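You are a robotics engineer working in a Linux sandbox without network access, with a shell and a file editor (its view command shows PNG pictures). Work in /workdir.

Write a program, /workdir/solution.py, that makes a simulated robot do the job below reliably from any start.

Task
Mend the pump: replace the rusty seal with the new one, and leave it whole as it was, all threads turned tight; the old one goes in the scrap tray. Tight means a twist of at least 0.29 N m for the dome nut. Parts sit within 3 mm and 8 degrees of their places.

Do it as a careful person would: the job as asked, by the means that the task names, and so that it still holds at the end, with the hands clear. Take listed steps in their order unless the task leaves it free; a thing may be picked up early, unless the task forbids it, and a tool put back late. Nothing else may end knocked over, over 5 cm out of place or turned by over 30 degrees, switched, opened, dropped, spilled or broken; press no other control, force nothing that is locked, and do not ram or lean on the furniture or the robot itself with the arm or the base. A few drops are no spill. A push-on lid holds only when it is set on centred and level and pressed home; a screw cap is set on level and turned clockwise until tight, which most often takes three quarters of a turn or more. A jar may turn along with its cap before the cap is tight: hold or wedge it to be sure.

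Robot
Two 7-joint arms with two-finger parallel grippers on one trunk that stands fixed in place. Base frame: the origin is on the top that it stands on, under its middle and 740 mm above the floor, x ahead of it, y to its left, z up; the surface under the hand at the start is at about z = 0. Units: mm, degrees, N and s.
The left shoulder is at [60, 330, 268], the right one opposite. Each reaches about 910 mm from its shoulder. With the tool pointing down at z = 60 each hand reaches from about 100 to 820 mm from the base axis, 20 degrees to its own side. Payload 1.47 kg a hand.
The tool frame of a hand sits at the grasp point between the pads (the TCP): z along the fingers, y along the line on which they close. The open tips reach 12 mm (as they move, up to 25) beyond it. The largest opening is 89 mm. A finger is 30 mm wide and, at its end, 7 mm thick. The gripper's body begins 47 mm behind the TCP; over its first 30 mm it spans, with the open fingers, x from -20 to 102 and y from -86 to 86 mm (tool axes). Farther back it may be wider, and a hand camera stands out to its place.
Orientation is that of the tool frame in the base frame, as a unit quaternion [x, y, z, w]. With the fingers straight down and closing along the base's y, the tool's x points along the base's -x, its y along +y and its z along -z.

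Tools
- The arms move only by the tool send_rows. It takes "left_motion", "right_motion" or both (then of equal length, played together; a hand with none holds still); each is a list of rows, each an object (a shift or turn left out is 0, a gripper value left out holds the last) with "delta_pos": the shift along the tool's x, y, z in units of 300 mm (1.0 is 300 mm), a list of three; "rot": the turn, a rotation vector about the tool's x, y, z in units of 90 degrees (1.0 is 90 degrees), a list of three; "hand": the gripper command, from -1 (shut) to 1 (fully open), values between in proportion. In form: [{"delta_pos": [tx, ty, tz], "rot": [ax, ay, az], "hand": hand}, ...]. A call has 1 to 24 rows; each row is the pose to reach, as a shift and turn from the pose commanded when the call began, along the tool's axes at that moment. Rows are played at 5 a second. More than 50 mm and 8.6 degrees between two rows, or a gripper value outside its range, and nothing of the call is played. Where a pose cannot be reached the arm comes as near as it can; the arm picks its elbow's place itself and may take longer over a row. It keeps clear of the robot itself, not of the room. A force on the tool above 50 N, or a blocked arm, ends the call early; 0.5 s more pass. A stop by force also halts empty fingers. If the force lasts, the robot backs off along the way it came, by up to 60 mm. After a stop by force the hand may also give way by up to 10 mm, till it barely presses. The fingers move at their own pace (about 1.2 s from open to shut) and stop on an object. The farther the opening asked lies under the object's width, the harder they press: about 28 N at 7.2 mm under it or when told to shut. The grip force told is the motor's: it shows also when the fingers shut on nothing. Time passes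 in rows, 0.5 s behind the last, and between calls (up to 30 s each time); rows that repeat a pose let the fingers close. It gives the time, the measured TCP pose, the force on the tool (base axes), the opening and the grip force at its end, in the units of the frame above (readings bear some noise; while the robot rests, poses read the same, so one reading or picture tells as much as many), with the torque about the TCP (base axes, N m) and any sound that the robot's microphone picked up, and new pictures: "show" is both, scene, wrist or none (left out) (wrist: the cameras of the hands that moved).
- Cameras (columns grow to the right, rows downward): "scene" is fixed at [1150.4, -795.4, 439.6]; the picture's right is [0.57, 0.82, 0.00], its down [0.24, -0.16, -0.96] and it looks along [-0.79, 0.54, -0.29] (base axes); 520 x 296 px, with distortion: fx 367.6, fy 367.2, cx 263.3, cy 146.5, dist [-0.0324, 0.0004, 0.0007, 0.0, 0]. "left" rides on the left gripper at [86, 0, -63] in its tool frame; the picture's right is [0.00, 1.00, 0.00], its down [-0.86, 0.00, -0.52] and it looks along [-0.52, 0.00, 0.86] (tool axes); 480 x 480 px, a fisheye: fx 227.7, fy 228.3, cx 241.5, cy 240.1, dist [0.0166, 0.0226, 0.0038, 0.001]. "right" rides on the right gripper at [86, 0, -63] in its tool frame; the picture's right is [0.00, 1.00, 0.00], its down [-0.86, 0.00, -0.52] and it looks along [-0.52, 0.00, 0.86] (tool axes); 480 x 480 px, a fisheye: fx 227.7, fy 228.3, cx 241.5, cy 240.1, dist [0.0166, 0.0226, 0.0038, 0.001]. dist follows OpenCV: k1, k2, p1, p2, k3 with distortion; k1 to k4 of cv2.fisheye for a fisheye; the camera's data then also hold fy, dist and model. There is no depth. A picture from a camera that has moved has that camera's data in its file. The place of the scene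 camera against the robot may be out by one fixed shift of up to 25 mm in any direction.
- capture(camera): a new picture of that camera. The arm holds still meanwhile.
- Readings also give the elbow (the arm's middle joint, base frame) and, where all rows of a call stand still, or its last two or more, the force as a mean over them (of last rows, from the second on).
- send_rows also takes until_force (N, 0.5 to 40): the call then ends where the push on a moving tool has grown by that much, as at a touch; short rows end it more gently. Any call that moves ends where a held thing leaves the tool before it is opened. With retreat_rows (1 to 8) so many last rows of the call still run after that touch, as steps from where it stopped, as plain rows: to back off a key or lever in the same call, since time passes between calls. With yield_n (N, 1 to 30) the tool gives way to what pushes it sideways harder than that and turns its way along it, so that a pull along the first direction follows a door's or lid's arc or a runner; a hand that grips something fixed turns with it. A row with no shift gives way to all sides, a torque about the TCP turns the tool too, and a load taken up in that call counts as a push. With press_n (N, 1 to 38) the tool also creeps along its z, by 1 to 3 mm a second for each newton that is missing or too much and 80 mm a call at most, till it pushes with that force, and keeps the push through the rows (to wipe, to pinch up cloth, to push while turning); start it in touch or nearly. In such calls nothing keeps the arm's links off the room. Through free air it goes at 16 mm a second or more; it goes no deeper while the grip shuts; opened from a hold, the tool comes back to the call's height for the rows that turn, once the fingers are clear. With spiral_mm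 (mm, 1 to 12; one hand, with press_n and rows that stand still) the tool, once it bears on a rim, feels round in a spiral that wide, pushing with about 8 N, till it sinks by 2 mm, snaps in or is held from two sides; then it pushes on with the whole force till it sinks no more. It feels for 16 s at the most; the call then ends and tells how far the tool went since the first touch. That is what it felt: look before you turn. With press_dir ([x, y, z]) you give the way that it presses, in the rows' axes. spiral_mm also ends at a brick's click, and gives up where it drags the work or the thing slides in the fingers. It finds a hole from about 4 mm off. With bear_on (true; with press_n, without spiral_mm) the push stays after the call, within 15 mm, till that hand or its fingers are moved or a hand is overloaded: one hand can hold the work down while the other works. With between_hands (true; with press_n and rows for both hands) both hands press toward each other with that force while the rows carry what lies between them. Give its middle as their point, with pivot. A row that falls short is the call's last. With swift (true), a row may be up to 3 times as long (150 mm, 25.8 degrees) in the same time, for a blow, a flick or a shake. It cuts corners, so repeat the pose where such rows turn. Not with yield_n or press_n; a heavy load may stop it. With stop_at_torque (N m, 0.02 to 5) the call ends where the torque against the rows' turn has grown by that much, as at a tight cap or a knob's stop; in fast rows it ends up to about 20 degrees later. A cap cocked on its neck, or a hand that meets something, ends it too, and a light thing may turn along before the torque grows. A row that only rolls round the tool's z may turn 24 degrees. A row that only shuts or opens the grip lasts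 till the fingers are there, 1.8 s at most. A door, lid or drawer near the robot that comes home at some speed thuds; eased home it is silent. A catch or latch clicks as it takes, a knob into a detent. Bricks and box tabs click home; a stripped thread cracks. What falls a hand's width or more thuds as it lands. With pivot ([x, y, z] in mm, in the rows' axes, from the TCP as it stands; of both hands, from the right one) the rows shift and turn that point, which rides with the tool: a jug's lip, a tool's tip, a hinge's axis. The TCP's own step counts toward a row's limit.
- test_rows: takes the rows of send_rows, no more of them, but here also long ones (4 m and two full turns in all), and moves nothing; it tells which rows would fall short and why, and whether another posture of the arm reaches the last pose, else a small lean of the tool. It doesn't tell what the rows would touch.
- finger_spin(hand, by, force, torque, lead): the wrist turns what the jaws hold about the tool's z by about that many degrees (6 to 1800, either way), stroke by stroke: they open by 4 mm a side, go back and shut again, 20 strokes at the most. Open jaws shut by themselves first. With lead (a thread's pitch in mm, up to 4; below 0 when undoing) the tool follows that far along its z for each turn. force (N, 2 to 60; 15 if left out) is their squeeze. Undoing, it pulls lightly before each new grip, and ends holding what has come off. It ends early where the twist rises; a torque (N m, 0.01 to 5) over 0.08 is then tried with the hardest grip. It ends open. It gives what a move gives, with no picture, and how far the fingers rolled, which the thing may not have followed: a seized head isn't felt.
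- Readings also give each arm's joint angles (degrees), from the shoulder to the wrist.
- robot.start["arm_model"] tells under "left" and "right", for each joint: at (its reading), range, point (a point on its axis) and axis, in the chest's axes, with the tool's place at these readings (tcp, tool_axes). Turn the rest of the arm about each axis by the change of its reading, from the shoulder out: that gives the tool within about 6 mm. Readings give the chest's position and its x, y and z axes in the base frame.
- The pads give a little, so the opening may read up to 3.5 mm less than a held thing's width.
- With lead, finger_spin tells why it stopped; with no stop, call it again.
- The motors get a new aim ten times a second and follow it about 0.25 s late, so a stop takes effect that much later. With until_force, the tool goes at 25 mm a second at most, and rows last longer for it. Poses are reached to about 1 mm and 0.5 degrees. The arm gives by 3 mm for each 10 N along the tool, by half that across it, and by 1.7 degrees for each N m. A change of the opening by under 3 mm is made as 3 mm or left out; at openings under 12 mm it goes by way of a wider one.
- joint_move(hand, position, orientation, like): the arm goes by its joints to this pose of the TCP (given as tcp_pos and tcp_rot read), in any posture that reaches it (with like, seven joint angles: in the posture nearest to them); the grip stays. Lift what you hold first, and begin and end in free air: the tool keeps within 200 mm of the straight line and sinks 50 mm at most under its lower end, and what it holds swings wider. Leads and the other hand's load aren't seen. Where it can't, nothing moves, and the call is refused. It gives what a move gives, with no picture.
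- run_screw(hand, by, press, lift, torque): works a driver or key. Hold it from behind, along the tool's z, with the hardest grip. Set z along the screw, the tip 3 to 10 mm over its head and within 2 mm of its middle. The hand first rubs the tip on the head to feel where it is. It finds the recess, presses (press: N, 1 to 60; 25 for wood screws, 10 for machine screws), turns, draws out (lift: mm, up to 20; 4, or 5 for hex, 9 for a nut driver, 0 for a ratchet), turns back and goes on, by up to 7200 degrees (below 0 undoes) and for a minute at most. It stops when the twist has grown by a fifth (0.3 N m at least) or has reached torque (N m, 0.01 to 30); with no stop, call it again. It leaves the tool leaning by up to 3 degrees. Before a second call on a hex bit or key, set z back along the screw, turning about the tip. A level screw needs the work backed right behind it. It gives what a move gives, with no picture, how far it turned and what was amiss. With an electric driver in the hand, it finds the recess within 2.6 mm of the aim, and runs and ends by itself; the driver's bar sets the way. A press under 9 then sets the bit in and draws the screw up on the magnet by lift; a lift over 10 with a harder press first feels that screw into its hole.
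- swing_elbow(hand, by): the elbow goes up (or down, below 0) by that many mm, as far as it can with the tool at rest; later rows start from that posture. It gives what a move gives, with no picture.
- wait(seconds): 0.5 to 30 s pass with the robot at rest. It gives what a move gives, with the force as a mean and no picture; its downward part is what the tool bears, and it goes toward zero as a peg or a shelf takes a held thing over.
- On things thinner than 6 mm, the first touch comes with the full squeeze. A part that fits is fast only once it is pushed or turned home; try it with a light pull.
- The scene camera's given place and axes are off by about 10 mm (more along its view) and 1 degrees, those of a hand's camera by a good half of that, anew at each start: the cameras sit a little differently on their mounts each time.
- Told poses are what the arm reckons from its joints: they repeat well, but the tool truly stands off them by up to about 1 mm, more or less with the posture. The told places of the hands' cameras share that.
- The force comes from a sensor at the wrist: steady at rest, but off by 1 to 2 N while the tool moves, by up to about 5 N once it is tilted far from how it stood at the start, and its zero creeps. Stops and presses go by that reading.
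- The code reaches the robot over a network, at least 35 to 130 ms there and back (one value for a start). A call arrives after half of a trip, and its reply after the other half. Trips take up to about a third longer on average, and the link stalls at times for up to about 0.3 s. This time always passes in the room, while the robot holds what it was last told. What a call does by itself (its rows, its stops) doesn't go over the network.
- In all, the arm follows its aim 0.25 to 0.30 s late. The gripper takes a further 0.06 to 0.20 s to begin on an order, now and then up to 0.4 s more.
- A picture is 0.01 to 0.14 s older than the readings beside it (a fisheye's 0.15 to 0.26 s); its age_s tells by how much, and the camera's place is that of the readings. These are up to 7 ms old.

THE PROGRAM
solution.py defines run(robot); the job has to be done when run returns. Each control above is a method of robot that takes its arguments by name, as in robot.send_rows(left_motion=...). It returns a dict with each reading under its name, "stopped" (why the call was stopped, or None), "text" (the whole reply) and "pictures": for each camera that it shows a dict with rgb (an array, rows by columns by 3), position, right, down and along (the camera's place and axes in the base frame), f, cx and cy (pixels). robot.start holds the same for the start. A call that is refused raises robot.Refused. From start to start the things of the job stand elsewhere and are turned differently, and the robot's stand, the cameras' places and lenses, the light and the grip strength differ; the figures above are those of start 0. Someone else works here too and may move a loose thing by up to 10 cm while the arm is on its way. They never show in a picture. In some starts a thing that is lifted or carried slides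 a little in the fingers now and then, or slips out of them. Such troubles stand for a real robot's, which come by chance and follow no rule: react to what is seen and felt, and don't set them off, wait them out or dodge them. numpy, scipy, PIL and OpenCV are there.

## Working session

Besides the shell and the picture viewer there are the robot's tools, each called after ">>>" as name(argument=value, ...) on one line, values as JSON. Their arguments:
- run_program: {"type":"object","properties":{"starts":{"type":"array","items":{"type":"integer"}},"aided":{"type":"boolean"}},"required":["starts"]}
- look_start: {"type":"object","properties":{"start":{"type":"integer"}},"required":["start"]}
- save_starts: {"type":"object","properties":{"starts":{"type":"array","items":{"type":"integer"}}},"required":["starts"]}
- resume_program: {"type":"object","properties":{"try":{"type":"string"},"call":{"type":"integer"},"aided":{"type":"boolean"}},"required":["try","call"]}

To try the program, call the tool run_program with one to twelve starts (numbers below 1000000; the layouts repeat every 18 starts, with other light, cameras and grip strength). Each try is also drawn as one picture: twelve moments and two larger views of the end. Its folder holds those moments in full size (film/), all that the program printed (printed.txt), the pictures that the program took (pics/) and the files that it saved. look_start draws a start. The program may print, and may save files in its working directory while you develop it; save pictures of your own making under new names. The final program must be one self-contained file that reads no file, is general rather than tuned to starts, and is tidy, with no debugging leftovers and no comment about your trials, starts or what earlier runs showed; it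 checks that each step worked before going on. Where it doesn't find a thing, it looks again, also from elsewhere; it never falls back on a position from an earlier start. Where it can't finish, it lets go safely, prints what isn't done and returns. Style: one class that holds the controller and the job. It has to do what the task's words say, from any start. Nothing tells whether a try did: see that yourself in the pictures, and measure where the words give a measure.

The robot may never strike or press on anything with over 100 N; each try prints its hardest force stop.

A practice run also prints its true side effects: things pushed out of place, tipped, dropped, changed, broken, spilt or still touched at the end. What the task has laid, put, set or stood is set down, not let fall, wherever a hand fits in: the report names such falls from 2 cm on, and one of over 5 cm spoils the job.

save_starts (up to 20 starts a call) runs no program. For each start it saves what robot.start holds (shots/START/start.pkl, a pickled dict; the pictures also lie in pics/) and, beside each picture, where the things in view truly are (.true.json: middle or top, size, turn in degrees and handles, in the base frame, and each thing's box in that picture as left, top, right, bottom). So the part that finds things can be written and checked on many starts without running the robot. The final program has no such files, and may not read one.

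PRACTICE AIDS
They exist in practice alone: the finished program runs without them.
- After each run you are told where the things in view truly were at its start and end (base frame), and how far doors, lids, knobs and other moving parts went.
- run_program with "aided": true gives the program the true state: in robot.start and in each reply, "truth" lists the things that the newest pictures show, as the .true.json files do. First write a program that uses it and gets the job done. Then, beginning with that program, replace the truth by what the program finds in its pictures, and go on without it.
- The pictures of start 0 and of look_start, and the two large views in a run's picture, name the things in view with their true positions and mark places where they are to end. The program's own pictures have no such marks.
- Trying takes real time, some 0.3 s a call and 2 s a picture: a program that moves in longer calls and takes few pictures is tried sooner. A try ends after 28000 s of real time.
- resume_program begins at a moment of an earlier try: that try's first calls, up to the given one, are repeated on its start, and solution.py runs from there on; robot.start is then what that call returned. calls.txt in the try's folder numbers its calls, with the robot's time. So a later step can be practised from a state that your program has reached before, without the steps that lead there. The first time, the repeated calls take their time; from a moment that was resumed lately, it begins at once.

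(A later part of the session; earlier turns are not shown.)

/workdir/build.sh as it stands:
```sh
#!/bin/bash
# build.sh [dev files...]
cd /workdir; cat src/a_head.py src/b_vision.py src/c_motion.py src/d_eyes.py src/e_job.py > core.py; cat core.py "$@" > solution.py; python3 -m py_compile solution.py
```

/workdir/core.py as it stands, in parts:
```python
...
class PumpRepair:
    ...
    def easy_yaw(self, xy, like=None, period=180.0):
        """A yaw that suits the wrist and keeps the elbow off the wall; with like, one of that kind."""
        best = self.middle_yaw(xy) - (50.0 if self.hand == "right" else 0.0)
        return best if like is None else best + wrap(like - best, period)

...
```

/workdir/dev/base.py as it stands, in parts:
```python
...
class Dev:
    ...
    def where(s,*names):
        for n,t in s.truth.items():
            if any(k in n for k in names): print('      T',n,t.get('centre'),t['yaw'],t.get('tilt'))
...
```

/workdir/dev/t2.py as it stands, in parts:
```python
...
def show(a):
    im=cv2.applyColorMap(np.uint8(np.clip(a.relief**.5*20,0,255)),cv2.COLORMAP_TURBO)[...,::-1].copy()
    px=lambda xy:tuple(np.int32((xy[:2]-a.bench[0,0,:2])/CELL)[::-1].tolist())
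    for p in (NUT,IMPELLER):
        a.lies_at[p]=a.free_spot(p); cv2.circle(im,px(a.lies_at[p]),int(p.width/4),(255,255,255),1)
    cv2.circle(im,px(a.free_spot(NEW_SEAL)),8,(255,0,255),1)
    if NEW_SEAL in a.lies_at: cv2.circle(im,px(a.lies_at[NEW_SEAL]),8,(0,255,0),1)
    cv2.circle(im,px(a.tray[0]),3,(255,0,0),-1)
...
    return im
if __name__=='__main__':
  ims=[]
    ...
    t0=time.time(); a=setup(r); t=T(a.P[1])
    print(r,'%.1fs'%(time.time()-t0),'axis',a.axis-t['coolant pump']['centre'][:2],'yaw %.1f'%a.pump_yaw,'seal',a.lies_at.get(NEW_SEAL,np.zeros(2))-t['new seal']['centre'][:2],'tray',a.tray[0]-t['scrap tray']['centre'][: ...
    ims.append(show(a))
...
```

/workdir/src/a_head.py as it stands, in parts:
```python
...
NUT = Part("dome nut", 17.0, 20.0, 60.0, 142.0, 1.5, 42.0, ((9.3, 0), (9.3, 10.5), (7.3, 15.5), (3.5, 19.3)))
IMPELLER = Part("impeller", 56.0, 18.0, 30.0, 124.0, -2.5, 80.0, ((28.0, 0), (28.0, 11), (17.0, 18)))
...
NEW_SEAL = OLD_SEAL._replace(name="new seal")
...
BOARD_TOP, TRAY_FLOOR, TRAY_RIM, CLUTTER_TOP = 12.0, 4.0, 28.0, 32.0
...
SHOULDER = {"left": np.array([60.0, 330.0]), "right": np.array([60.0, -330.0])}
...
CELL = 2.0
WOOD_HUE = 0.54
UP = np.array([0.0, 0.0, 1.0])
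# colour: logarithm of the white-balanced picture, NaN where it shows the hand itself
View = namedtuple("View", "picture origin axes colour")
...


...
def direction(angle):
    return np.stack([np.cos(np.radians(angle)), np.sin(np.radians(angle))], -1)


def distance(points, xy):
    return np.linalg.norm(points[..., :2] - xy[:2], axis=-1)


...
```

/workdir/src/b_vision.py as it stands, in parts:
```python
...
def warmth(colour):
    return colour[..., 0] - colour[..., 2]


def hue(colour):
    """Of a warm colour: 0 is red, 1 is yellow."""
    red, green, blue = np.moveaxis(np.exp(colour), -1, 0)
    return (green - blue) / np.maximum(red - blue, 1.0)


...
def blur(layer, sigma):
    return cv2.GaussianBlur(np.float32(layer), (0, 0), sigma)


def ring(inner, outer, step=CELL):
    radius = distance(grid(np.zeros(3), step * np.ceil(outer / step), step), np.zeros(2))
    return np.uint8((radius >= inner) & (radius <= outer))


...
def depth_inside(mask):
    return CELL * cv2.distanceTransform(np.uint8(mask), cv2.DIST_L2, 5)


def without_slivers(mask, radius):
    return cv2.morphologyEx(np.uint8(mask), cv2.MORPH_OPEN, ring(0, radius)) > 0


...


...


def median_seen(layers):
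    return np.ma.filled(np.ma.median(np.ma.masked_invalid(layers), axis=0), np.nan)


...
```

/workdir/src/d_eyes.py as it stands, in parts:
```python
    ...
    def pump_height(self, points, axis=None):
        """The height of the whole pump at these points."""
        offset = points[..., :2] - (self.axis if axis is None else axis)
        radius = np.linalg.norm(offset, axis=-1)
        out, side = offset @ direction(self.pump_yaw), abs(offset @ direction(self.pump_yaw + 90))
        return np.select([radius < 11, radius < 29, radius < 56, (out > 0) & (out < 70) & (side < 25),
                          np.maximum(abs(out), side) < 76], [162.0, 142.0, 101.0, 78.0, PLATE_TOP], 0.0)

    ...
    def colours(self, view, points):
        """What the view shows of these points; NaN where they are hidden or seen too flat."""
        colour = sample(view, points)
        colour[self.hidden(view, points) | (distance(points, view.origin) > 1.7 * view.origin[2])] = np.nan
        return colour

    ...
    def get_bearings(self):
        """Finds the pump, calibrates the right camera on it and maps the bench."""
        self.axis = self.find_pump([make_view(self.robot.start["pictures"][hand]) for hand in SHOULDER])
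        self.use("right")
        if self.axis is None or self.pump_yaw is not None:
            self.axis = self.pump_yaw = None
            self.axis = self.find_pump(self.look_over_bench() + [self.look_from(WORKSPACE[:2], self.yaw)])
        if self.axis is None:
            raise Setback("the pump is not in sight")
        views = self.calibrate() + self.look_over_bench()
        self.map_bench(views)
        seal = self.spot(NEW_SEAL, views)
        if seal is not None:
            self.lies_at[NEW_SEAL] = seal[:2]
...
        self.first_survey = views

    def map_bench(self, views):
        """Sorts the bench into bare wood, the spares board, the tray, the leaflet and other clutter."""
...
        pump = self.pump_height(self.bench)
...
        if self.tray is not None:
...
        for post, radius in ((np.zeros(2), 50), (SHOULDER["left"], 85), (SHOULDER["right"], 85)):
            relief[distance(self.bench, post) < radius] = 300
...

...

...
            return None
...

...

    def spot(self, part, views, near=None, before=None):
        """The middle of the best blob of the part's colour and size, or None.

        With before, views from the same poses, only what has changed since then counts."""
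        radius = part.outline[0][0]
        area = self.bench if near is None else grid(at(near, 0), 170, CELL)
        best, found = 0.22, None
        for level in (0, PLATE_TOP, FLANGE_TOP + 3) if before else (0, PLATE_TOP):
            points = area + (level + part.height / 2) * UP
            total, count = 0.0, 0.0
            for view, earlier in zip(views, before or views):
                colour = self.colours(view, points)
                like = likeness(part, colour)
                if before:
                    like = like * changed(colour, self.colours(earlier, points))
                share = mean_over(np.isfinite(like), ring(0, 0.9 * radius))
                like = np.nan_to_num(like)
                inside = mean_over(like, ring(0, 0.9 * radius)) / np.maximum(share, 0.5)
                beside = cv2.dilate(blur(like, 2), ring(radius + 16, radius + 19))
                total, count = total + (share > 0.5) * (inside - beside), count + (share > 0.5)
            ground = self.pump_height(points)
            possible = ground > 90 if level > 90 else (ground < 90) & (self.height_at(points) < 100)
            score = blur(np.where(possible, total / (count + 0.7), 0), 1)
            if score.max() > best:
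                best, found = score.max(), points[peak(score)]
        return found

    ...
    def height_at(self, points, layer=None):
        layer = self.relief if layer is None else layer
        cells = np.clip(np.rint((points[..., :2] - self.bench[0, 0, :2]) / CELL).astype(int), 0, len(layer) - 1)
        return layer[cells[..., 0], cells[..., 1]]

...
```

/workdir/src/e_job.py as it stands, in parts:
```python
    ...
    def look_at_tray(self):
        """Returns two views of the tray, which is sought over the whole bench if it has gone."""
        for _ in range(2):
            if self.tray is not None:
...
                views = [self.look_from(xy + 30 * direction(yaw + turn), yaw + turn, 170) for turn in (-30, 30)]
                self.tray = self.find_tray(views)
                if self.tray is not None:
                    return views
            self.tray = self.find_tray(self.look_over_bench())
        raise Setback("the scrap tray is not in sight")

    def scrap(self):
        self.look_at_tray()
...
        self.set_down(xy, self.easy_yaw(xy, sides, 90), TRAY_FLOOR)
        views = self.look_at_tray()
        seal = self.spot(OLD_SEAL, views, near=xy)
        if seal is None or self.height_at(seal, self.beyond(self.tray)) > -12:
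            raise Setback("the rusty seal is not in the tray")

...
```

View /workdir/tmp.png

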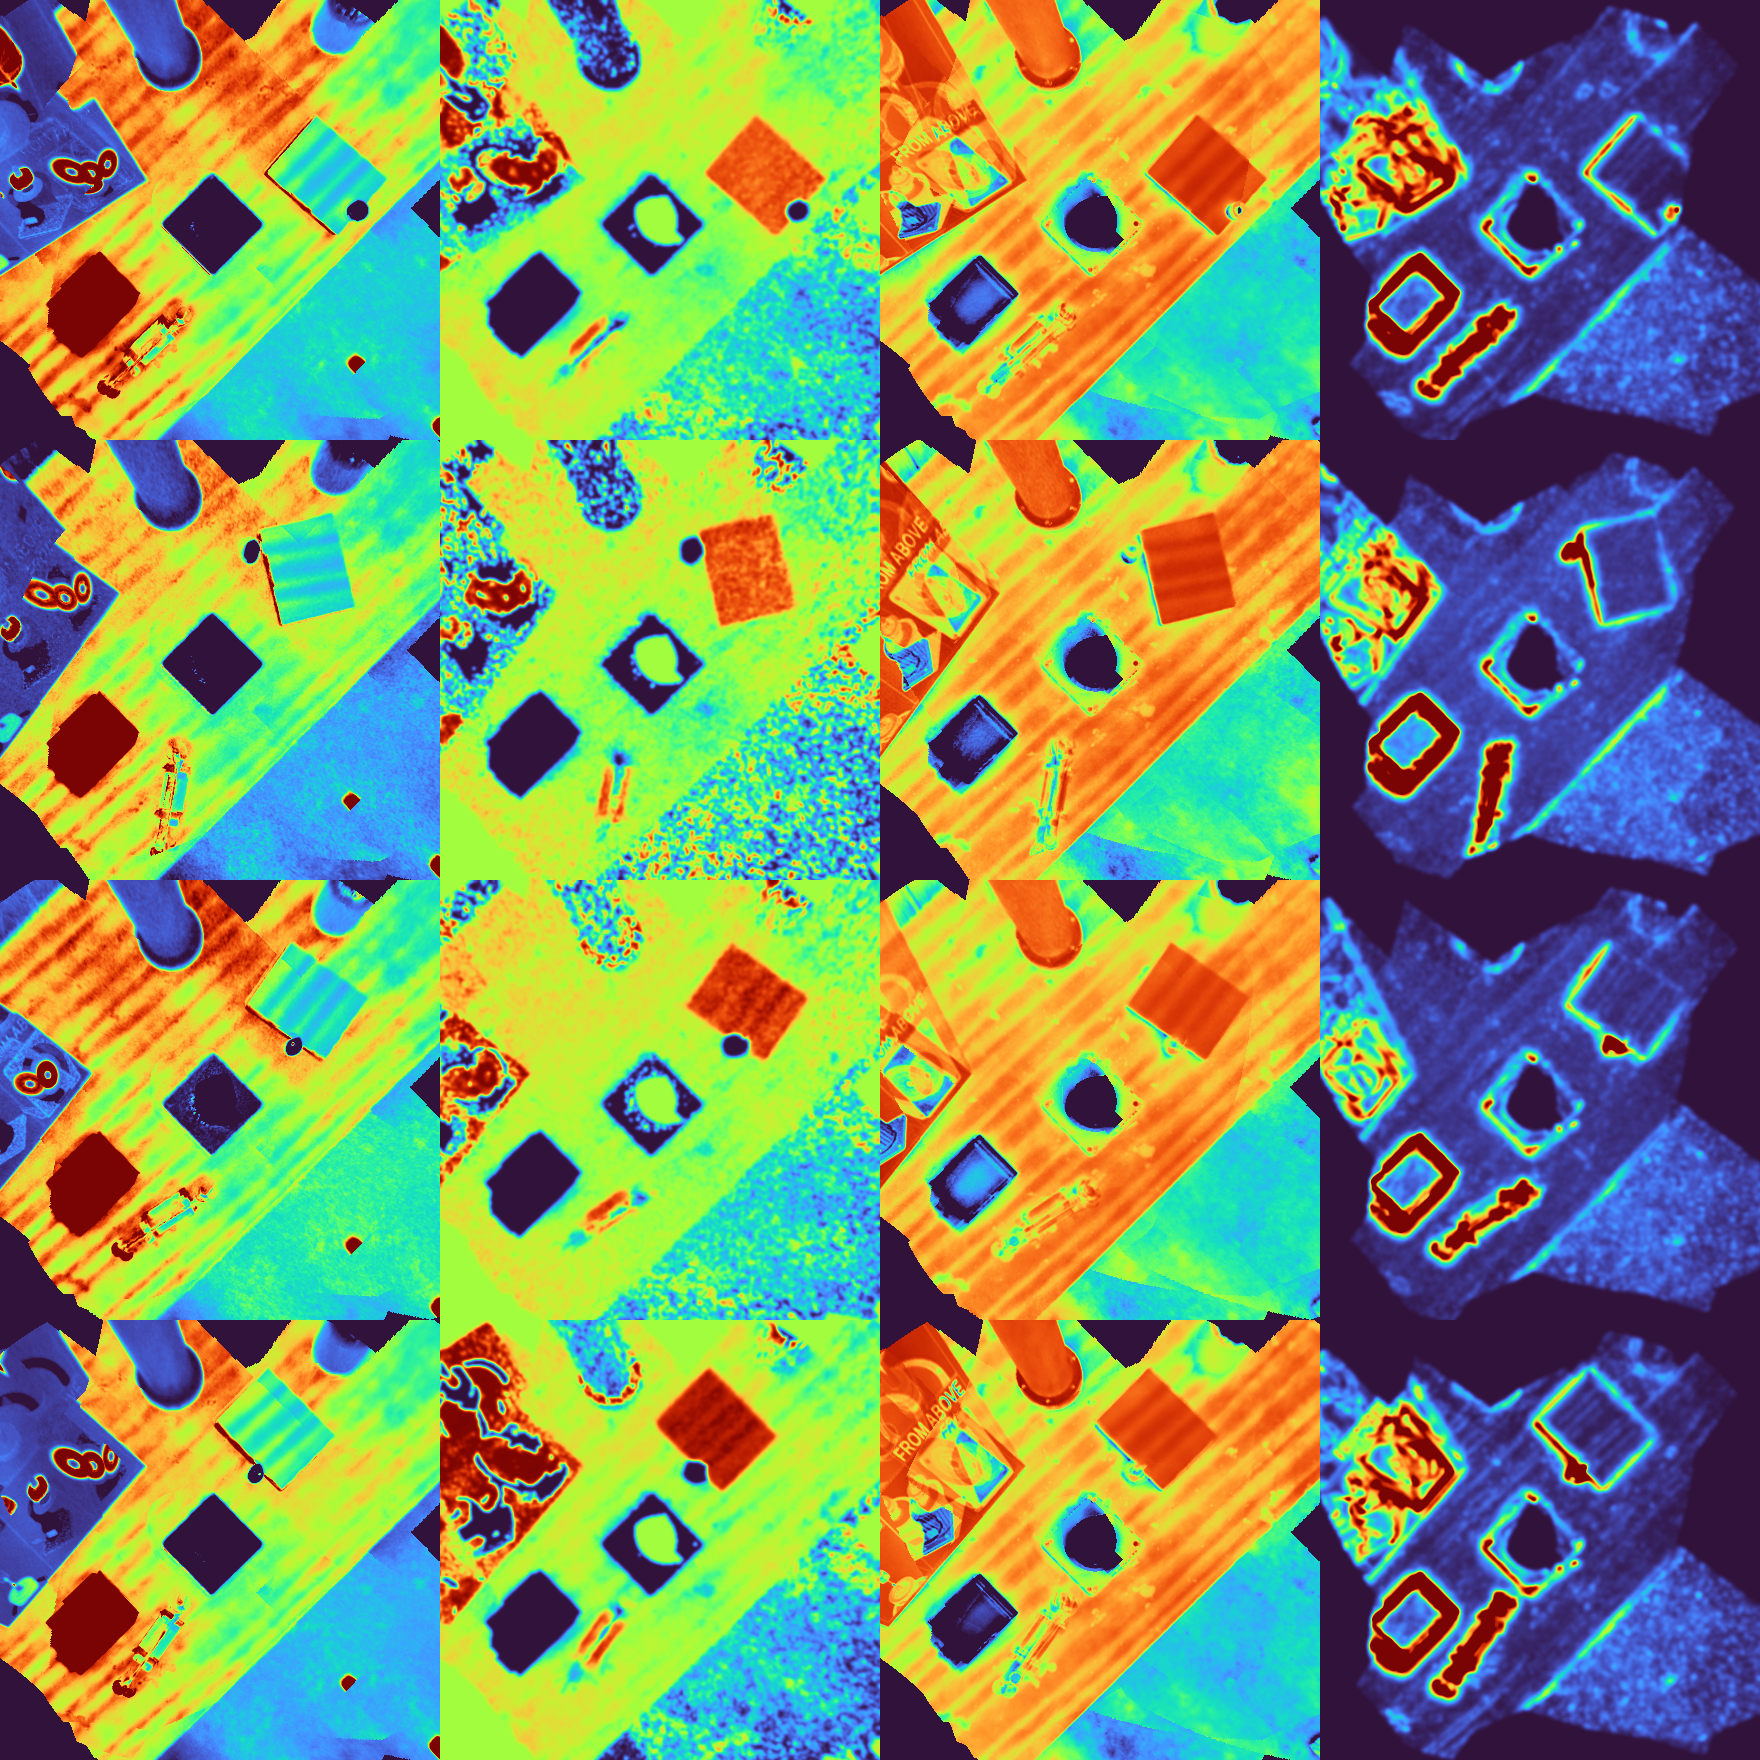

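```bash
cd /workdir && python3 - <<'E'
import re
s=open('src/d_eyes.py').read()
a=s.index('    def map_bench'); b=s.index('    def spot(')
s=s[:a]+'''    def map_bench(self, views):
        """Sorts the bench into bare wood, the spares board, the tray, the leaflet and other clutter."""
        layers = np.array([self.colours(view, self.bench) for view in views])
        colour, warm = mean_seen(layers), np.fmax.reduce(warmth(layers))
        light = colour[..., 1] - np.median(colour[warm > 0.4][:, 1])
        # what stands off the bench looks different from each side
        detail = [grey - blur(np.nan_to_num(grey), 5) / np.maximum(blur(np.isfinite(grey), 5), 0.01)
                  for grey in layers[..., 1]]
        raised = blur(np.nan_to_num(np.fmax.reduce(detail) - np.fmin.reduce(detail)), 2) > 0.35
        wood = (warm > 0.24) & (abs(hue(colour) - WOOD_HUE) < 0.15) & (light + warm > 0.1)
        clutter = without_slivers(~without_slivers(wood, 6) | raised, 6)
        white = closed(without_slivers((warm < 0.2) & (light > -0.3), 10), 60)
        pump = self.pump_height(self.bench)
        relief = np.maximum(CLUTTER_TOP * clutter, np.minimum(2 * depth_inside(white), 270))
        relief[depth_inside(pump == 0) < 8] = 0
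        board, self.tray = self.find_board(views), self.find_tray(views)
        if board is not None:
            relief[self.beyond(board) < 0] = BOARD_TOP
        if self.tray is not None:
            relief[self.beyond(self.tray) < -14] = TRAY_FLOOR
        for post, radius in ((np.zeros(2), 50), (SHOULDER["left"], 85), (SHOULDER["right"], 85)):
            relief[distance(self.bench, post) < radius] = 300
        self.relief = np.float32(np.where(pump > 0, pump, relief))

    def beyond(self, box):
        """How far each place on the bench lies outside a box."""
        offset = self.bench[..., :2] - box.middle
        return np.maximum(*(abs(offset @ direction(box.yaw + 90 * k)) - box.size[k] / 2 for k in (0, 1)))

    def find_box(self, mask, least, most):
        """The rectangle round the largest patch of the mask, if its area is as expected."""
        _, labels, stats, _ = cv2.connectedComponentsWithStats(np.uint8(mask))
        areas = stats[1:, cv2.CC_STAT_AREA] * CELL ** 2
        if not len(areas) or not least < areas.max() < most:
            return None
        middle, size, yaw = cv2.minAreaRect(np.float32(self.bench[labels == 1 + areas.argmax()][:, :2]))
        return Box(np.array(middle), size, yaw)

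    def find_board(self, views):
        colour = mean_seen([self.colours(view, self.bench + BOARD_TOP * UP) for view in views])
        pale = (warmth(colour) > 0.15) & (warmth(colour) < 0.55) & (hue(colour) > WOOD_HUE + 0.035)
        pale &= colour[..., 1] > np.median(colour[warmth(colour) > 0.35][:, 1])
        return self.find_box(without_slivers(blur(pale, 1.5) > 0.5, 14), 12000, 36000)

    def find_tray(self, views):
        colour = median_seen([self.colours(view, self.bench + TRAY_RIM * UP) for view in views])
        red = (warmth(colour) > 0.4) & (hue(colour) < 0.25)
        return self.find_box(closed(without_slivers(red, 4), 20), 6000, 26000)

'''+s[b:]
s=s.replace('''            self.lies_at[NEW_SEAL] = seal[:2]
''','''            self.lies_at[NEW_SEAL] = seal[:2]
            self.relief[(distance(self.bench, seal) < 38) & (self.relief == CLUTTER_TOP)] = 0
''')
open('src/d_eyes.py','w').write(s)
s=open('src/b_vision.py').read()
s=s.replace('''def median_seen''','''def closed(mask, radius):
    return cv2.morphologyEx(np.uint8(mask), cv2.MORPH_CLOSE, ring(0, radius)) > 0


def mean_seen(layers):
    return np.ma.filled(np.ma.masked_invalid(layers).mean(0), np.nan)


def median_seen''')
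open('src/b_vision.py','w').write(s)
s=open('src/a_head.py').read()
s=s.replace('''View = namedtuple("View", "picture origin axes colour")
''','''View = namedtuple("View", "picture origin axes colour")
Box = namedtuple("Box", "middle size yaw")
''')
open('src/a_head.py','w').write(s)
s=open('src/e_job.py').read()
s=s.replace('xy, yaw = self.tray[0], self.easy_yaw(self.tray[0])','xy, yaw = self.tray.middle, self.easy_yaw(self.tray.middle)').replace('xy, sides = self.tray','xy, _, sides = self.tray').replace('distance(seal, self.tray[0]) > 40','self.height_at(seal, self.beyond(self.tray)) > -12')
open('src/e_job.py','w').write(s)
s=open('dev/t2.py').read()
s=s.replace("    return im\n","    for p in(NUT,IMPELLER): a.lies_at.pop(p)\n    return im\n").replace('a.tray[1]','a.tray.yaw')
open('dev/t2.py','w').write(s)
E
./build.sh && python3 -m dev.t2 2>&1 | sed 's/np.float64//g; s/\([0-9]\.[0-9]\)[0-9]\{5,\}/\1/g' | grep -v "^[0-9]" | sed 's/spot.*room/room/'
```

```text
    r new seal [319.   9.   9.] 0 room 19 ((182.5), 0.0)
    r new seal [312.  62.   9.] 0 room 23 ((187.2), 0.0)
    r impeller [ 579. -325.    9.] 0 room 13 ((130.4), 0.0)
    r new seal [366.  30.  21.] 0 room -34 ((179.6), 0.0)
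    r new seal [ 626. -251.    9.] 0 room 13 ((137.9), 0.0)
    l new seal [ 171. -171.    9.] 0 room -26 ((122.3), -15.0)
    r new seal [ 351. -122.    9.] 0 room -59 ((275.5), 0.0)
    r new seal [355.  -5.   9.] 0 room 36 ((177.8), 0.0)
    r impeller [ 579. -331.    9.] 0 room 14 ((129.9), 0.0)
    r impeller [ 641. -388.    9.] 0 room 12 ((124.3), 0.0)
    r dome nut [424. -66.  10.] 0 room -17 ((166.2), -8.0)
    r new seal [276. -90.  15.] 27 room -27 ((147.7), -8.0)
    r new seal [373. -11.   9.] 0 room 31 ((175.4), 0.0)
    r new seal [ 382. -170.   19.] 0 room -115 ((286.1), -25.0)
    r new seal [ 382. -170.   19.] 0 room -115 ((286.1), -25.0)
    l new seal [ 230. -191.    9.] 0 room -22 ((168.0), 0.0)
    l new seal [ 230. -191.    9.] 0 room -22 ((158.0), -8.0)
    l new seal [ 230. -191.    9.] 0 room -22 ((158.0), -8.0)
    l new seal [ 252. -164.   15.] 26 room -34 ((151.3), 0.0)
    r new seal [259.  15.   9.] 0 room 27 ((190.0), 0.0)
```

View /workdir/tmp.png

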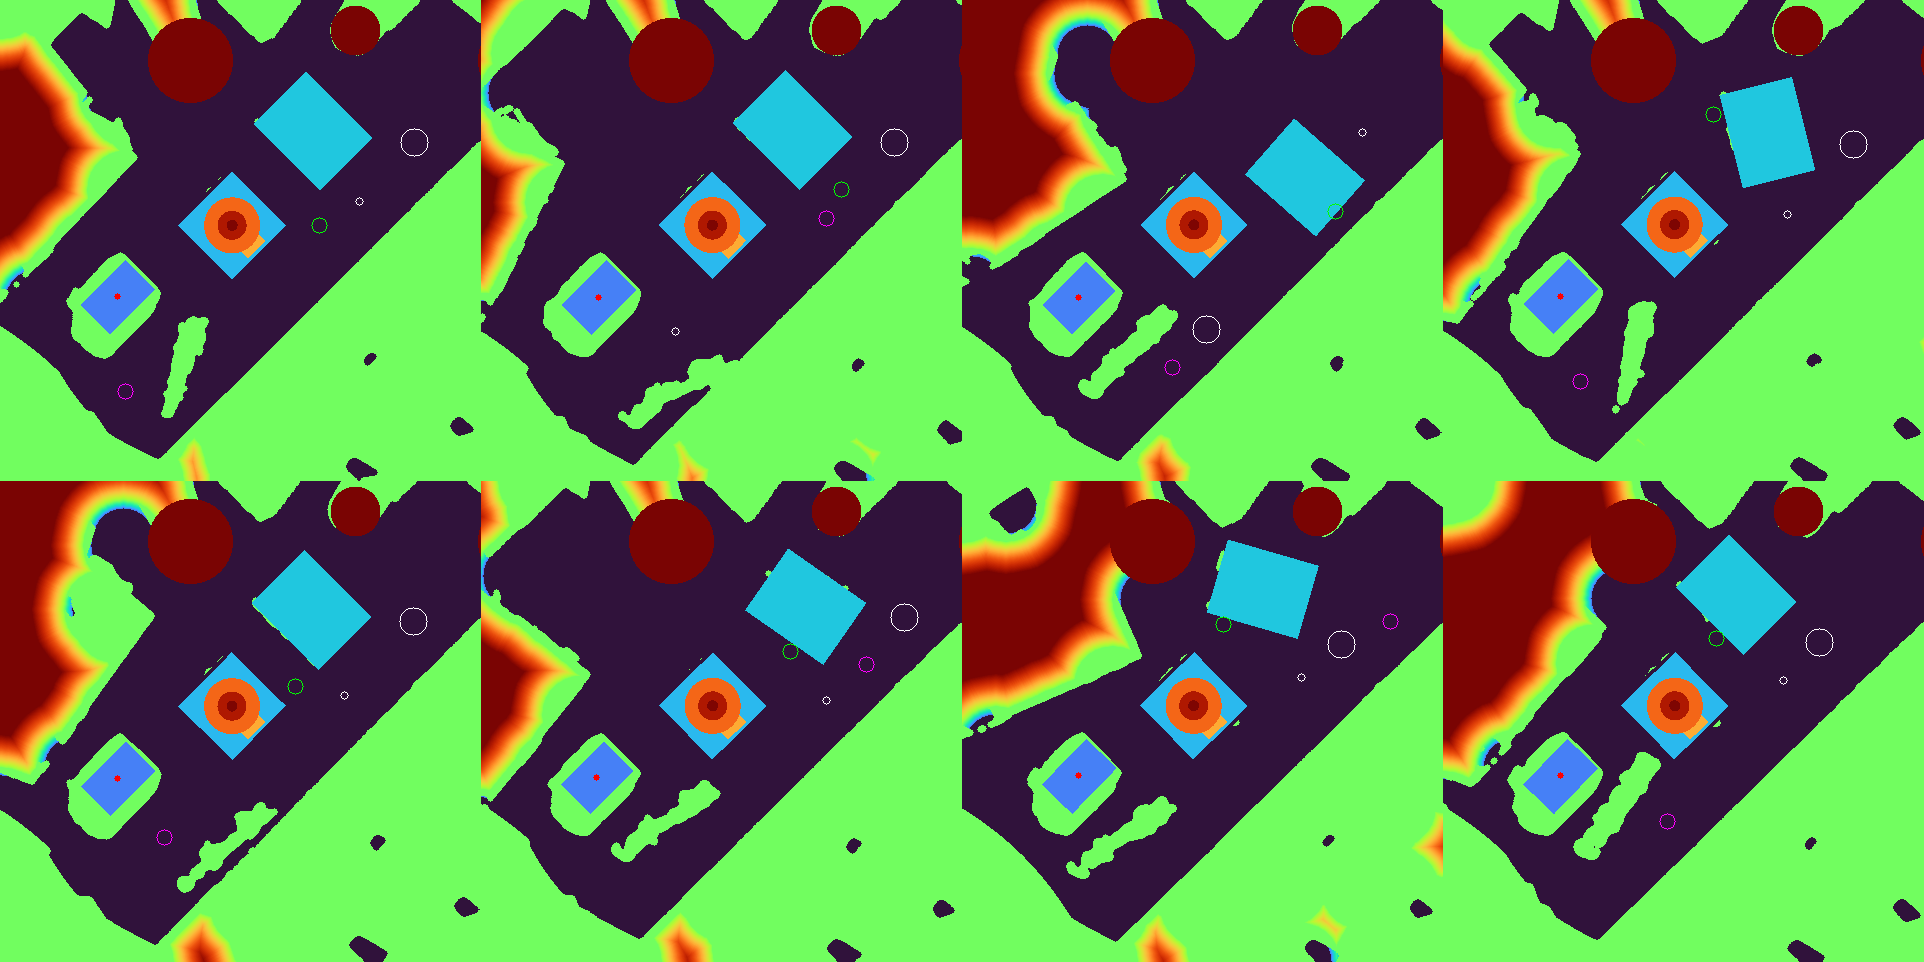

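```bash
cd /workdir && cat build.sh && wc -l src/*.py && cat src/a_head.py src/b_vision.py
```

```text
#!/bin/bash
# build.sh [dev files...]
cd /workdir; cat src/a_head.py src/b_vision.py src/c_motion.py src/d_eyes.py src/e_job.py > core.py; cat core.py "$@" > solution.py; python3 -m py_compile solution.py
  102 src/a_head.py
  137 src/b_vision.py
  204 src/c_motion.py
  289 src/d_eyes.py
  371 src/e_job.py
 1103 total
"""Replaces the shaft seal of a coolant pump.

The dome nut and the impeller come off and are parked on the bench, the rusty
seal goes into the scrap tray, and the new seal, the impeller and the nut go on.
Things are found with the hand cameras, which are first calibrated on the pump;
whatever fits closely is done by feel. Units: mm, degrees, N and N m.
"""
from collections import namedtuple

import cv2
import numpy as np
from scipy.optimize import least_squares, minimize
from scipy.spatial.transform import Rotation

# width: across its flats; facet: angle from flat to flat; seat: height of its underside on
# the pump; bite: height of the fingertips over its underside as they draw it off;
# opening: of the jaws on the way to it; outline: (radius, height) from the underside up
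Part = namedtuple("Part", "name width height facet seat bite opening outline")
NUT = Part("dome nut", 17.0, 20.0, 60.0, 142.0, 1.5, 42.0, ((9.3, 0), (9.3, 10.5), (7.3, 15.5), (3.5, 19.3)))
IMPELLER = Part("impeller", 56.0, 18.0, 30.0, 124.0, -2.5, 80.0, ((28.0, 0), (28.0, 11), (17.0, 18)))
OLD_SEAL = Part("rusty seal", 33.0, 18.0, 22.5, 106.0, 0.7, 56.0, ((16.5, 0), (16.5, 18)))
NEW_SEAL = OLD_SEAL._replace(name="new seal")

PLATE_TOP, BOLT_TOP, FLANGE_TOP, KEY_TOP, STUD_TOP = 10.0, 14.0, 97.4, 141.0, 152.0
BOLT_RADIUS, HOLE_RADIUS = 87.9, 50.7
BOARD_TOP, TRAY_FLOOR, TRAY_RIM, CLUTTER_TOP = 12.0, 4.0, 28.0, 32.0
PITCH = 1.5
TIGHT = 0.29

WIDE_OPEN = 89.0
FINGER_HALF = 15.0
RIGHTING_LEAN = 64.0
SHOULDER = {"left": np.array([60.0, 330.0]), "right": np.array([60.0, -330.0])}
REST = {"left": np.array([280.0, 200.0, 380.0]), "right": np.array([480.0, -440.0, 380.0])}
LOOKOUTS = np.array([[400.0, -80.0], [580.0, -420.0]])
WORKSPACE = np.array([420.0, -230.0, 0.0])
CELL = 2.0
WOOD_HUE = 0.54
UP = np.array([0.0, 0.0, 1.0])

# colour: logarithm of the white-balanced picture, NaN where it shows the hand itself
View = namedtuple("View", "picture origin axes colour")
Box = namedtuple("Box", "middle size yaw")


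class Setback(Exception):
    """A step did not work out; it may be tried again."""


# -------------------------------------------------------------------- geometry

def at(xy, z):
    return np.array([xy[0], xy[1], z], float)


def heading(vector):
    return np.degrees(np.arctan2(vector[1], vector[0]))


def direction(angle):
    return np.stack([np.cos(np.radians(angle)), np.sin(np.radians(angle))], -1)


def distance(points, xy):
    return np.linalg.norm(points[..., :2] - xy[:2], axis=-1)


def wrap(angle, period=360.0):
    return (angle + period / 2) % period - period / 2


def grid(centre, half, step):
    """A level square of points around centre."""
    span = np.arange(-half, half + step / 2, step)
    return centre + np.stack(np.broadcast_arrays(span[:, None], span[None, :], 0.0), -1)


def toward(origin, points, z):
    """Where the lines from origin through the points cross the height z."""
    return origin + (points - origin) * (z - origin[2]) / (points[..., 2:] - origin[2])


def tool_axes(yaw, lean=0.0):
    """Fingers down, closing along the base's y turned by yaw; lean lifts the camera's side."""
    return Rotation.from_euler("ZY", [yaw, 180.0 + lean], degrees=True).as_matrix()


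def tip_reach(opening):
    """How far the fingertips stand beyond the TCP."""
    return np.sqrt(55.0 ** 2 - (opening / 2 - 9.0) ** 2) - 30.0


def hand_shape(part):
    """Points on the hand, open for this part, in the tool's axes from between the fingertips."""
    fingers = [(x, side * y, -back) for back in (0, 20, 40) for x in (-FINGER_HALF, 0, FINGER_HALF)
               for side in (-1, 1) for y in (part.width / 2 + 4, part.opening / 2 + 8 + 0.4 * back)]
    body = [(x, y, -47 - tip_reach(part.opening))
            for x in np.linspace(-20, 102, 6) for y in np.linspace(-86, 86, 7)]
    wrist = [(*48 * direction(angle), -back) for back in (100, 140, 180, 220) for angle in range(0, 360, 45)]
    return np.array(fingers + body + wrist)


# -------------------------------------------------------------------- pictures

def make_view(picture, mount=np.zeros(6), white=np.zeros(3)):
    """Mount corrects the camera's pose: a shift and a turn in its own axes."""
    rows, columns = np.indices(picture["rgb"].shape[:2])
    right, down = (columns - picture["cx"]) / picture["f"], (rows - picture["cy"]) / picture["fy"]
    angle = np.hypot(right, down)
    right, down, along = right * np.sinc(angle / np.pi), down * np.sinc(angle / np.pi), np.cos(angle)
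    to_tips = 75 / np.maximum(0.86 * along - 0.52 * down, 1e-3)
    x, y = 86 - to_tips * (0.86 * down + 0.52 * along), to_tips * right
    colour = (np.log(picture["rgb"] + 3.0) - white).astype(np.float32)
    colour[(angle > 1.15) | (x < -50) | ((x < 30) & (abs(y) > 32))] = np.nan
    return remount(View(picture, None, None, colour), mount)


def remount(view, mount):
    axes = np.array([view.picture[name] for name in ("right", "down", "along")], float)
    return view._replace(origin=view.picture["position"] + mount[:3] @ axes,
                         axes=Rotation.from_rotvec(mount[3:], degrees=True).as_matrix() @ axes)


def project(view, points):
    lens = view.picture
    x, y, z = np.moveaxis((points - view.origin) @ view.axes.T, -1, 0)
    off = np.maximum(np.hypot(x, y), 1e-6)
    angle = np.arctan2(off, z)
    scale = angle * np.polyval([*lens["dist"][::-1], 1.0], angle ** 2) / off
    return np.stack([lens["f"] * x * scale + lens["cx"], lens["fy"] * y * scale + lens["cy"]], -1)


def sample(view, points):
    """The colours at a grid of points."""
    pixels = project(view, points).astype(np.float32)
    return cv2.remap(view.colour, pixels[..., 0], pixels[..., 1], cv2.INTER_LINEAR, borderValue=(np.nan,) * 3)


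def warmth(colour):
    return colour[..., 0] - colour[..., 2]


def hue(colour):
    """Of a warm colour: 0 is red, 1 is yellow."""
    red, green, blue = np.moveaxis(np.exp(colour), -1, 0)
    return (green - blue) / np.maximum(red - blue, 1.0)


def ramp(value, nought, one):
    return np.clip((value - nought) / (one - nought), 0, 1)


def blur(layer, sigma):
    return cv2.GaussianBlur(np.float32(layer), (0, 0), sigma)


def ring(inner, outer, step=CELL):
    radius = distance(grid(np.zeros(3), step * np.ceil(outer / step), step), np.zeros(2))
    return np.uint8((radius >= inner) & (radius <= outer))


def mean_over(layer, kernel):
    return cv2.filter2D(np.float32(layer), -1, np.float32(kernel / kernel.sum()))


def depth_inside(mask):
    return CELL * cv2.distanceTransform(np.uint8(mask), cv2.DIST_L2, 5)


def without_slivers(mask, radius):
    return cv2.morphologyEx(np.uint8(mask), cv2.MORPH_OPEN, ring(0, radius)) > 0


def closed(mask, radius):
    return cv2.morphologyEx(np.uint8(mask), cv2.MORPH_CLOSE, ring(0, radius)) > 0


def mean_seen(layers):
    return np.ma.filled(np.ma.masked_invalid(layers).mean(0), np.nan)


def median_seen(layers):
    return np.ma.filled(np.ma.median(np.ma.masked_invalid(layers), axis=0), np.nan)


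def peak(score):
    return np.unravel_index(np.argmax(score), score.shape)


def likeness(part, colour):
    """From 0 to 1, how well the colours go with the part: steel, brass, rust or blue."""
    warm = warmth(colour)
    if part is NUT:
        return ramp(abs(warm), 0.27, 0.13)
    if part is IMPELLER:
        return ramp((hue(colour) - WOOD_HUE) * np.maximum(1 - np.exp(-warm), 0), 0.025, 0.055)
    if part is OLD_SEAL:
        return ramp(warm, 0.5, 0.7) * ramp(abs(hue(colour) - 0.34), 0.14, 0.08)
    return ramp(warm, -0.15, -0.45)


def changed(colour, before):
    """From 0 to 1, how far the colours lie outside what was near there before."""
    step = np.nan_to_num(colour - before)
    exposure = np.median(step[step != 0]) if step.any() else 0.0
    before = np.nan_to_num(before, nan=0.0) + np.float32(exposure)
    near = ring(0, CELL)
    excess = np.maximum(colour - cv2.dilate(before, near), cv2.erode(before, near) - colour)
    return ramp(excess.max(-1), 0.04, 0.14)


def flange_score(view, points, step):
    """High where the points lie on the middle of the pump's blue flange."""
    blue = np.clip(np.nan_to_num(-warmth(sample(view, points)), nan=-1.0), -0.1, 0.5)
    inside, band, outside = (mean_over(blue, ring(*radii, step)) for radii in ((36, 44), (46.5, 55), (57, 65)))
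    return band - (inside + outside) / 2


def find_mark(view, point, size, window):
    """The pixel and the contrast of a light round mark near point (a dark one: size below 0)."""
    points = grid(point, window + 10, 0.25)
    grey = np.nan_to_num(sample(view, points).mean(-1))
    score = np.sign(size) * (blur(grey, 2.4 * abs(size)) - blur(grey, 4.8 * abs(size)))
    best = peak(np.where(distance(points, point) < window, score, -np.inf))
    return project(view, points[best]), score[best]


def shadow(part, centre, up, origin, points):
    """The part's silhouette, as seen from origin, on a fine level grid of points."""
    axes = Rotation.align_vectors([up], [UP])[0].as_matrix()
    around = direction(np.arange(0, 360, 15))
    rim = np.vstack([np.c_[radius * around, np.full(len(around), z - part.height / 2)]
                     for radius, z in part.outline])
    cells = (toward(origin, centre + rim @ axes.T, points[0, 0, 2]) - points[0, 0]) / (points[1, 0, 0] - points[0, 0, 0])
    mask = np.zeros(points.shape[:2], np.uint8)
    cv2.fillConvexPoly(mask, cv2.convexHull(np.int32(16 * cells[:, 1::-1])), 255, cv2.LINE_AA, 4)
    return mask / 255.0
```

```bash
cd /workdir && cat src/c_motion.py
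```

```text
class PumpRepair:
    def __init__(self, robot):
        self.robot = robot
        self.now = robot.start
        self.hand = "left"
        self.aim = {}               # for each hand: commanded position, axes, yaw and lean
        self.lean = 0.0
        self.holding = None
        self.upright_lean = 0.0     # the lean at which what is held stands upright
        self.camera = {}            # for each hand: mount and white point
        self.axis = None
        self.pump_yaw = None        # heading of the terminal box
        self.first_survey = None
        self.bench = grid(WORKSPACE, 480, CELL)
        self.relief = None          # heights of what stands on the bench
        self.tray = None
        self.lies_at = {}
        self.misses = []            # places and yaws of grasps that failed
        for hand in SHOULDER:
            self.resync(hand)

    # ---------------------------------------------------------------- moving

    def reading(self, name):
        return np.array(self.now[f"{self.hand}_{name}"], float)

    @property
    def pos(self):
        return self.reading("tcp_pos")

    @property
    def width(self):
        return float(self.reading("gripper_width"))

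    @property
    def twist(self):
        return float(self.reading("ft_torque")[2])

    @property
    def yaw(self):
        return self.aim[self.hand][2]

    def resync(self, hand=None):
        """Takes the measured pose for the commanded one."""
        hand = hand or self.hand
        pos = np.array(self.now[f"{hand}_tcp_pos"], float)
        axes = Rotation.from_quat(self.now[f"{hand}_tcp_rot"]).as_matrix()
        roll = self.now[f"{hand}_joint angles"][6] * (1 if hand == "right" else -1)
        near = heading(pos[:2] - SHOULDER[hand]) + 180 - roll
        yaw = near + wrap(heading(axes[:, 1]) - 90 - near)
        lean = np.degrees(np.arcsin(np.clip(axes[2, 0], -1, 1)))
        self.aim[hand] = (pos, axes, yaw, lean)

    def play(self, path, opening=None, **guard):
        """Takes the hand through (position, yaw, lean) rows; True if a guard stopped it."""
        while path:
            origin, frame, first_yaw, _ = self.aim[self.hand]
            rows = []
            for pos, yaw, lean in path[:24]:
                if rows and abs(yaw - first_yaw) > 165:
                    break
                axes = tool_axes(yaw, lean)
                row = {"delta_pos": (frame.T @ (pos - origin) / 300).tolist(),
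                       "rot": (Rotation.from_matrix(frame.T @ axes).as_rotvec(degrees=True) / 90).tolist()}
                if opening is not None:
                    row["hand"] = float(np.clip(2 * opening / WIDE_OPEN - 1, -1, 1))
                rows.append(row)
                aim = (pos, axes, yaw, lean)
            path = path[len(rows):]
            self.now = self.robot.send_rows(**{f"{self.hand}_motion": rows}, **guard)
            self.aim[self.hand] = aim
            stopped = self.now["stopped"]
            if not stopped:
                continue
            self.resync()
            if "left the tool" in stopped and not self.holding:
                # empty fingers that spring apart under a push read like a lost grip
                return True
            if "left the tool" in stopped:
                self.lies_at[self.holding], self.holding = self.pos[:2], None
            if "asked" not in stopped:
                raise Setback(stopped)
            return True
        return False

    def move(self, pos=None, yaw=None, lean=None, speed=120.0, turn=7.5, settle=0, opening=None, **guard):
        """A straight move; above creeping speed it starts and ends softly."""
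        pos0, _, yaw0, lean0 = self.aim[self.hand]
        pos = pos0 if pos is None else np.asarray(pos, float)
        yaw = yaw0 if yaw is None else yaw
        lean = self.lean = self.lean if lean is None else lean
        length = np.linalg.norm(pos - pos0)
        soft = speed > 25 and length > 10
        count = max(length / (speed / 5), np.hypot(yaw - yaw0, lean - lean0) / turn)
        count = max(np.ceil(count * (np.pi / 2 if soft else 1)), 1)
        share = np.arange(1, count + 1) / count
        if soft:
            share = (1 - np.cos(np.pi * share)) / 2
        path = [(pos0 + s * (pos - pos0), yaw0 + s * (yaw - yaw0), lean0 + s * (lean - lean0)) for s in share]
        return self.play(path + path[-1:] * settle, opening, **guard)

    def shift(self, step, **options):
        return self.move(self.aim[self.hand][0] + step, **options)

    def home_in(self, pos):
        """Brings the hand, in free air, as close to a position as the arm allows."""
        for _ in range(4):
            self.move(pos, speed=50, settle=1)
            miss = pos - self.pos
            if np.hypot(*miss[:2]) < 0.4 and abs(miss[2]) < 0.7:
                return
            self.resync()
        if np.linalg.norm(miss) > 4:
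            raise Setback("the arm fell short")

    def safe_height(self, points):
        """The TCP height at which the hand and its load pass over everything but the leaflet."""
        if self.axis is None:
            return 330.0
        return np.interp(distance(points, self.axis), [90, 140, 200, 240], [200, 150, 125, 80])

    def travel(self, xy, yaw=None, z=0.0, opening=None):
        """Rises, crosses the bench as low as is safe, and ends above xy; False if it falls short."""
        speed = 110.0 if self.holding else 220.0
        self.resync()
        if self.lean:
            away = -tool_axes(self.yaw, self.lean)[:, 2] if self.lean < 0 else UP
            self.shift(70 * away, speed=speed / 2)
        start = at(self.pos, max(self.pos[2], self.safe_height(self.pos)))
        if self.lean or start[2] > self.pos[2] + 3:
            self.move(start, lean=0.0, speed=speed / 2)
        goal = at(xy, max(z, self.safe_height(xy)))
        yaw0, yaw = self.yaw, self.yaw if yaw is None else yaw
        line = start + np.linspace(0, 1, 200)[:, None] * (goal - start)
        line[:, 2] = np.maximum(line[:, 2], self.safe_height(line))
        arc = np.r_[0, np.cumsum(np.linalg.norm(np.diff(line, axis=0), axis=1) + 1e-6)]
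        count = np.ceil(np.pi / 2 * max(arc[-1] / (speed / 5), abs(yaw - yaw0) / 7.5, 0.5))
        share = (1 - np.cos(np.pi * np.arange(1, count + 1) / count)) / 2
        self.play([(np.array([np.interp(s * arc[-1], arc, line[:, k]) for k in range(3)]),
                    yaw0 + s * (yaw - yaw0), 0.0) for s in share], opening)
        return np.linalg.norm(self.pos - goal) < 8 and abs(wrap(self.measured_yaw() - yaw)) < 5

    def measured_yaw(self):
        return heading(Rotation.from_quat(self.reading("tcp_rot")).as_matrix()[:, 1]) - 90

    def rest(self):
        place = REST[self.hand]
        self.travel(place[:2], self.easy_yaw(place[:2]), place[2])

    def use(self, hand):
        """Hands the work to this arm; the other one moves out of its way."""
        if hand != self.hand:
            self.rest()
            self.hand = hand

    def middle_yaw(self, xy):
        """The yaw at which the wrist is in the middle of its range."""
        return heading(xy[:2] - SHOULDER[self.hand]) + 180.0

    def easy_yaw(self, xy, like=None, period=180.0):
        """A yaw that suits the wrist and keeps the elbow off the wall; with like, one of that kind."""
        best = self.middle_yaw(xy) - (50.0 if self.hand == "right" else 0.0)
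        return best if like is None else best + wrap(like - best, period)

    def jaws(self, opening):
        """Moves the fingers and returns the opening that they come to."""
        self.holding = None
        self.shift(0.0, opening=opening, settle=1)
        for _ in range(3):
            if abs(self.width - opening) < 2 or (opening == 0 and self.reading("gripper_force") > 15):
                break
            self.shift(0.0, settle=2)
        return self.width

    def touch(self, lowest, force=4.0):
        """Lowers the hand till it meets something, twice over; False if it gets down to lowest."""
        xy, last = self.aim[self.hand][0][:2], np.inf
        while self.move(at(xy, lowest), speed=10 if last < np.inf else 20, until_force=force):
            if last - self.pos[2] < 0.6:
                return True
            last = self.pos[2]
        return False

    def give(self, rise=0.0, yaw=None):
        """One small step in contact, giving way to what pushes the hand sideways."""
        self.shift(at(0.12 * self.reading("force"), rise), yaw=yaw, speed=25, settle=1)
        return self.reading("force")

    def relax(self):
        """Takes all strain off a hand that holds or touches something fixed."""
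        for _ in range(10):
            force = self.reading("force")
            if np.linalg.norm(force) < 2.2 and abs(self.twist) < 0.12:
                return
            self.give(np.clip(0.3 * force[2], -6, 6), self.yaw + np.clip(1.5 * self.twist, -2, 2))

    def push(self, force, lowest=0.0):
        """Presses down in small steps till this force moves the hand no further."""
        for _ in range(50):
            before, felt = self.pos[2], self.reading("force")[2]
            felt = self.give(-np.clip(0.4 * (force + 1.0 - felt), 0.0, 2.0))[2]
            if self.pos[2] < lowest or (felt > force and before - self.pos[2] < 0.15):
                return
```

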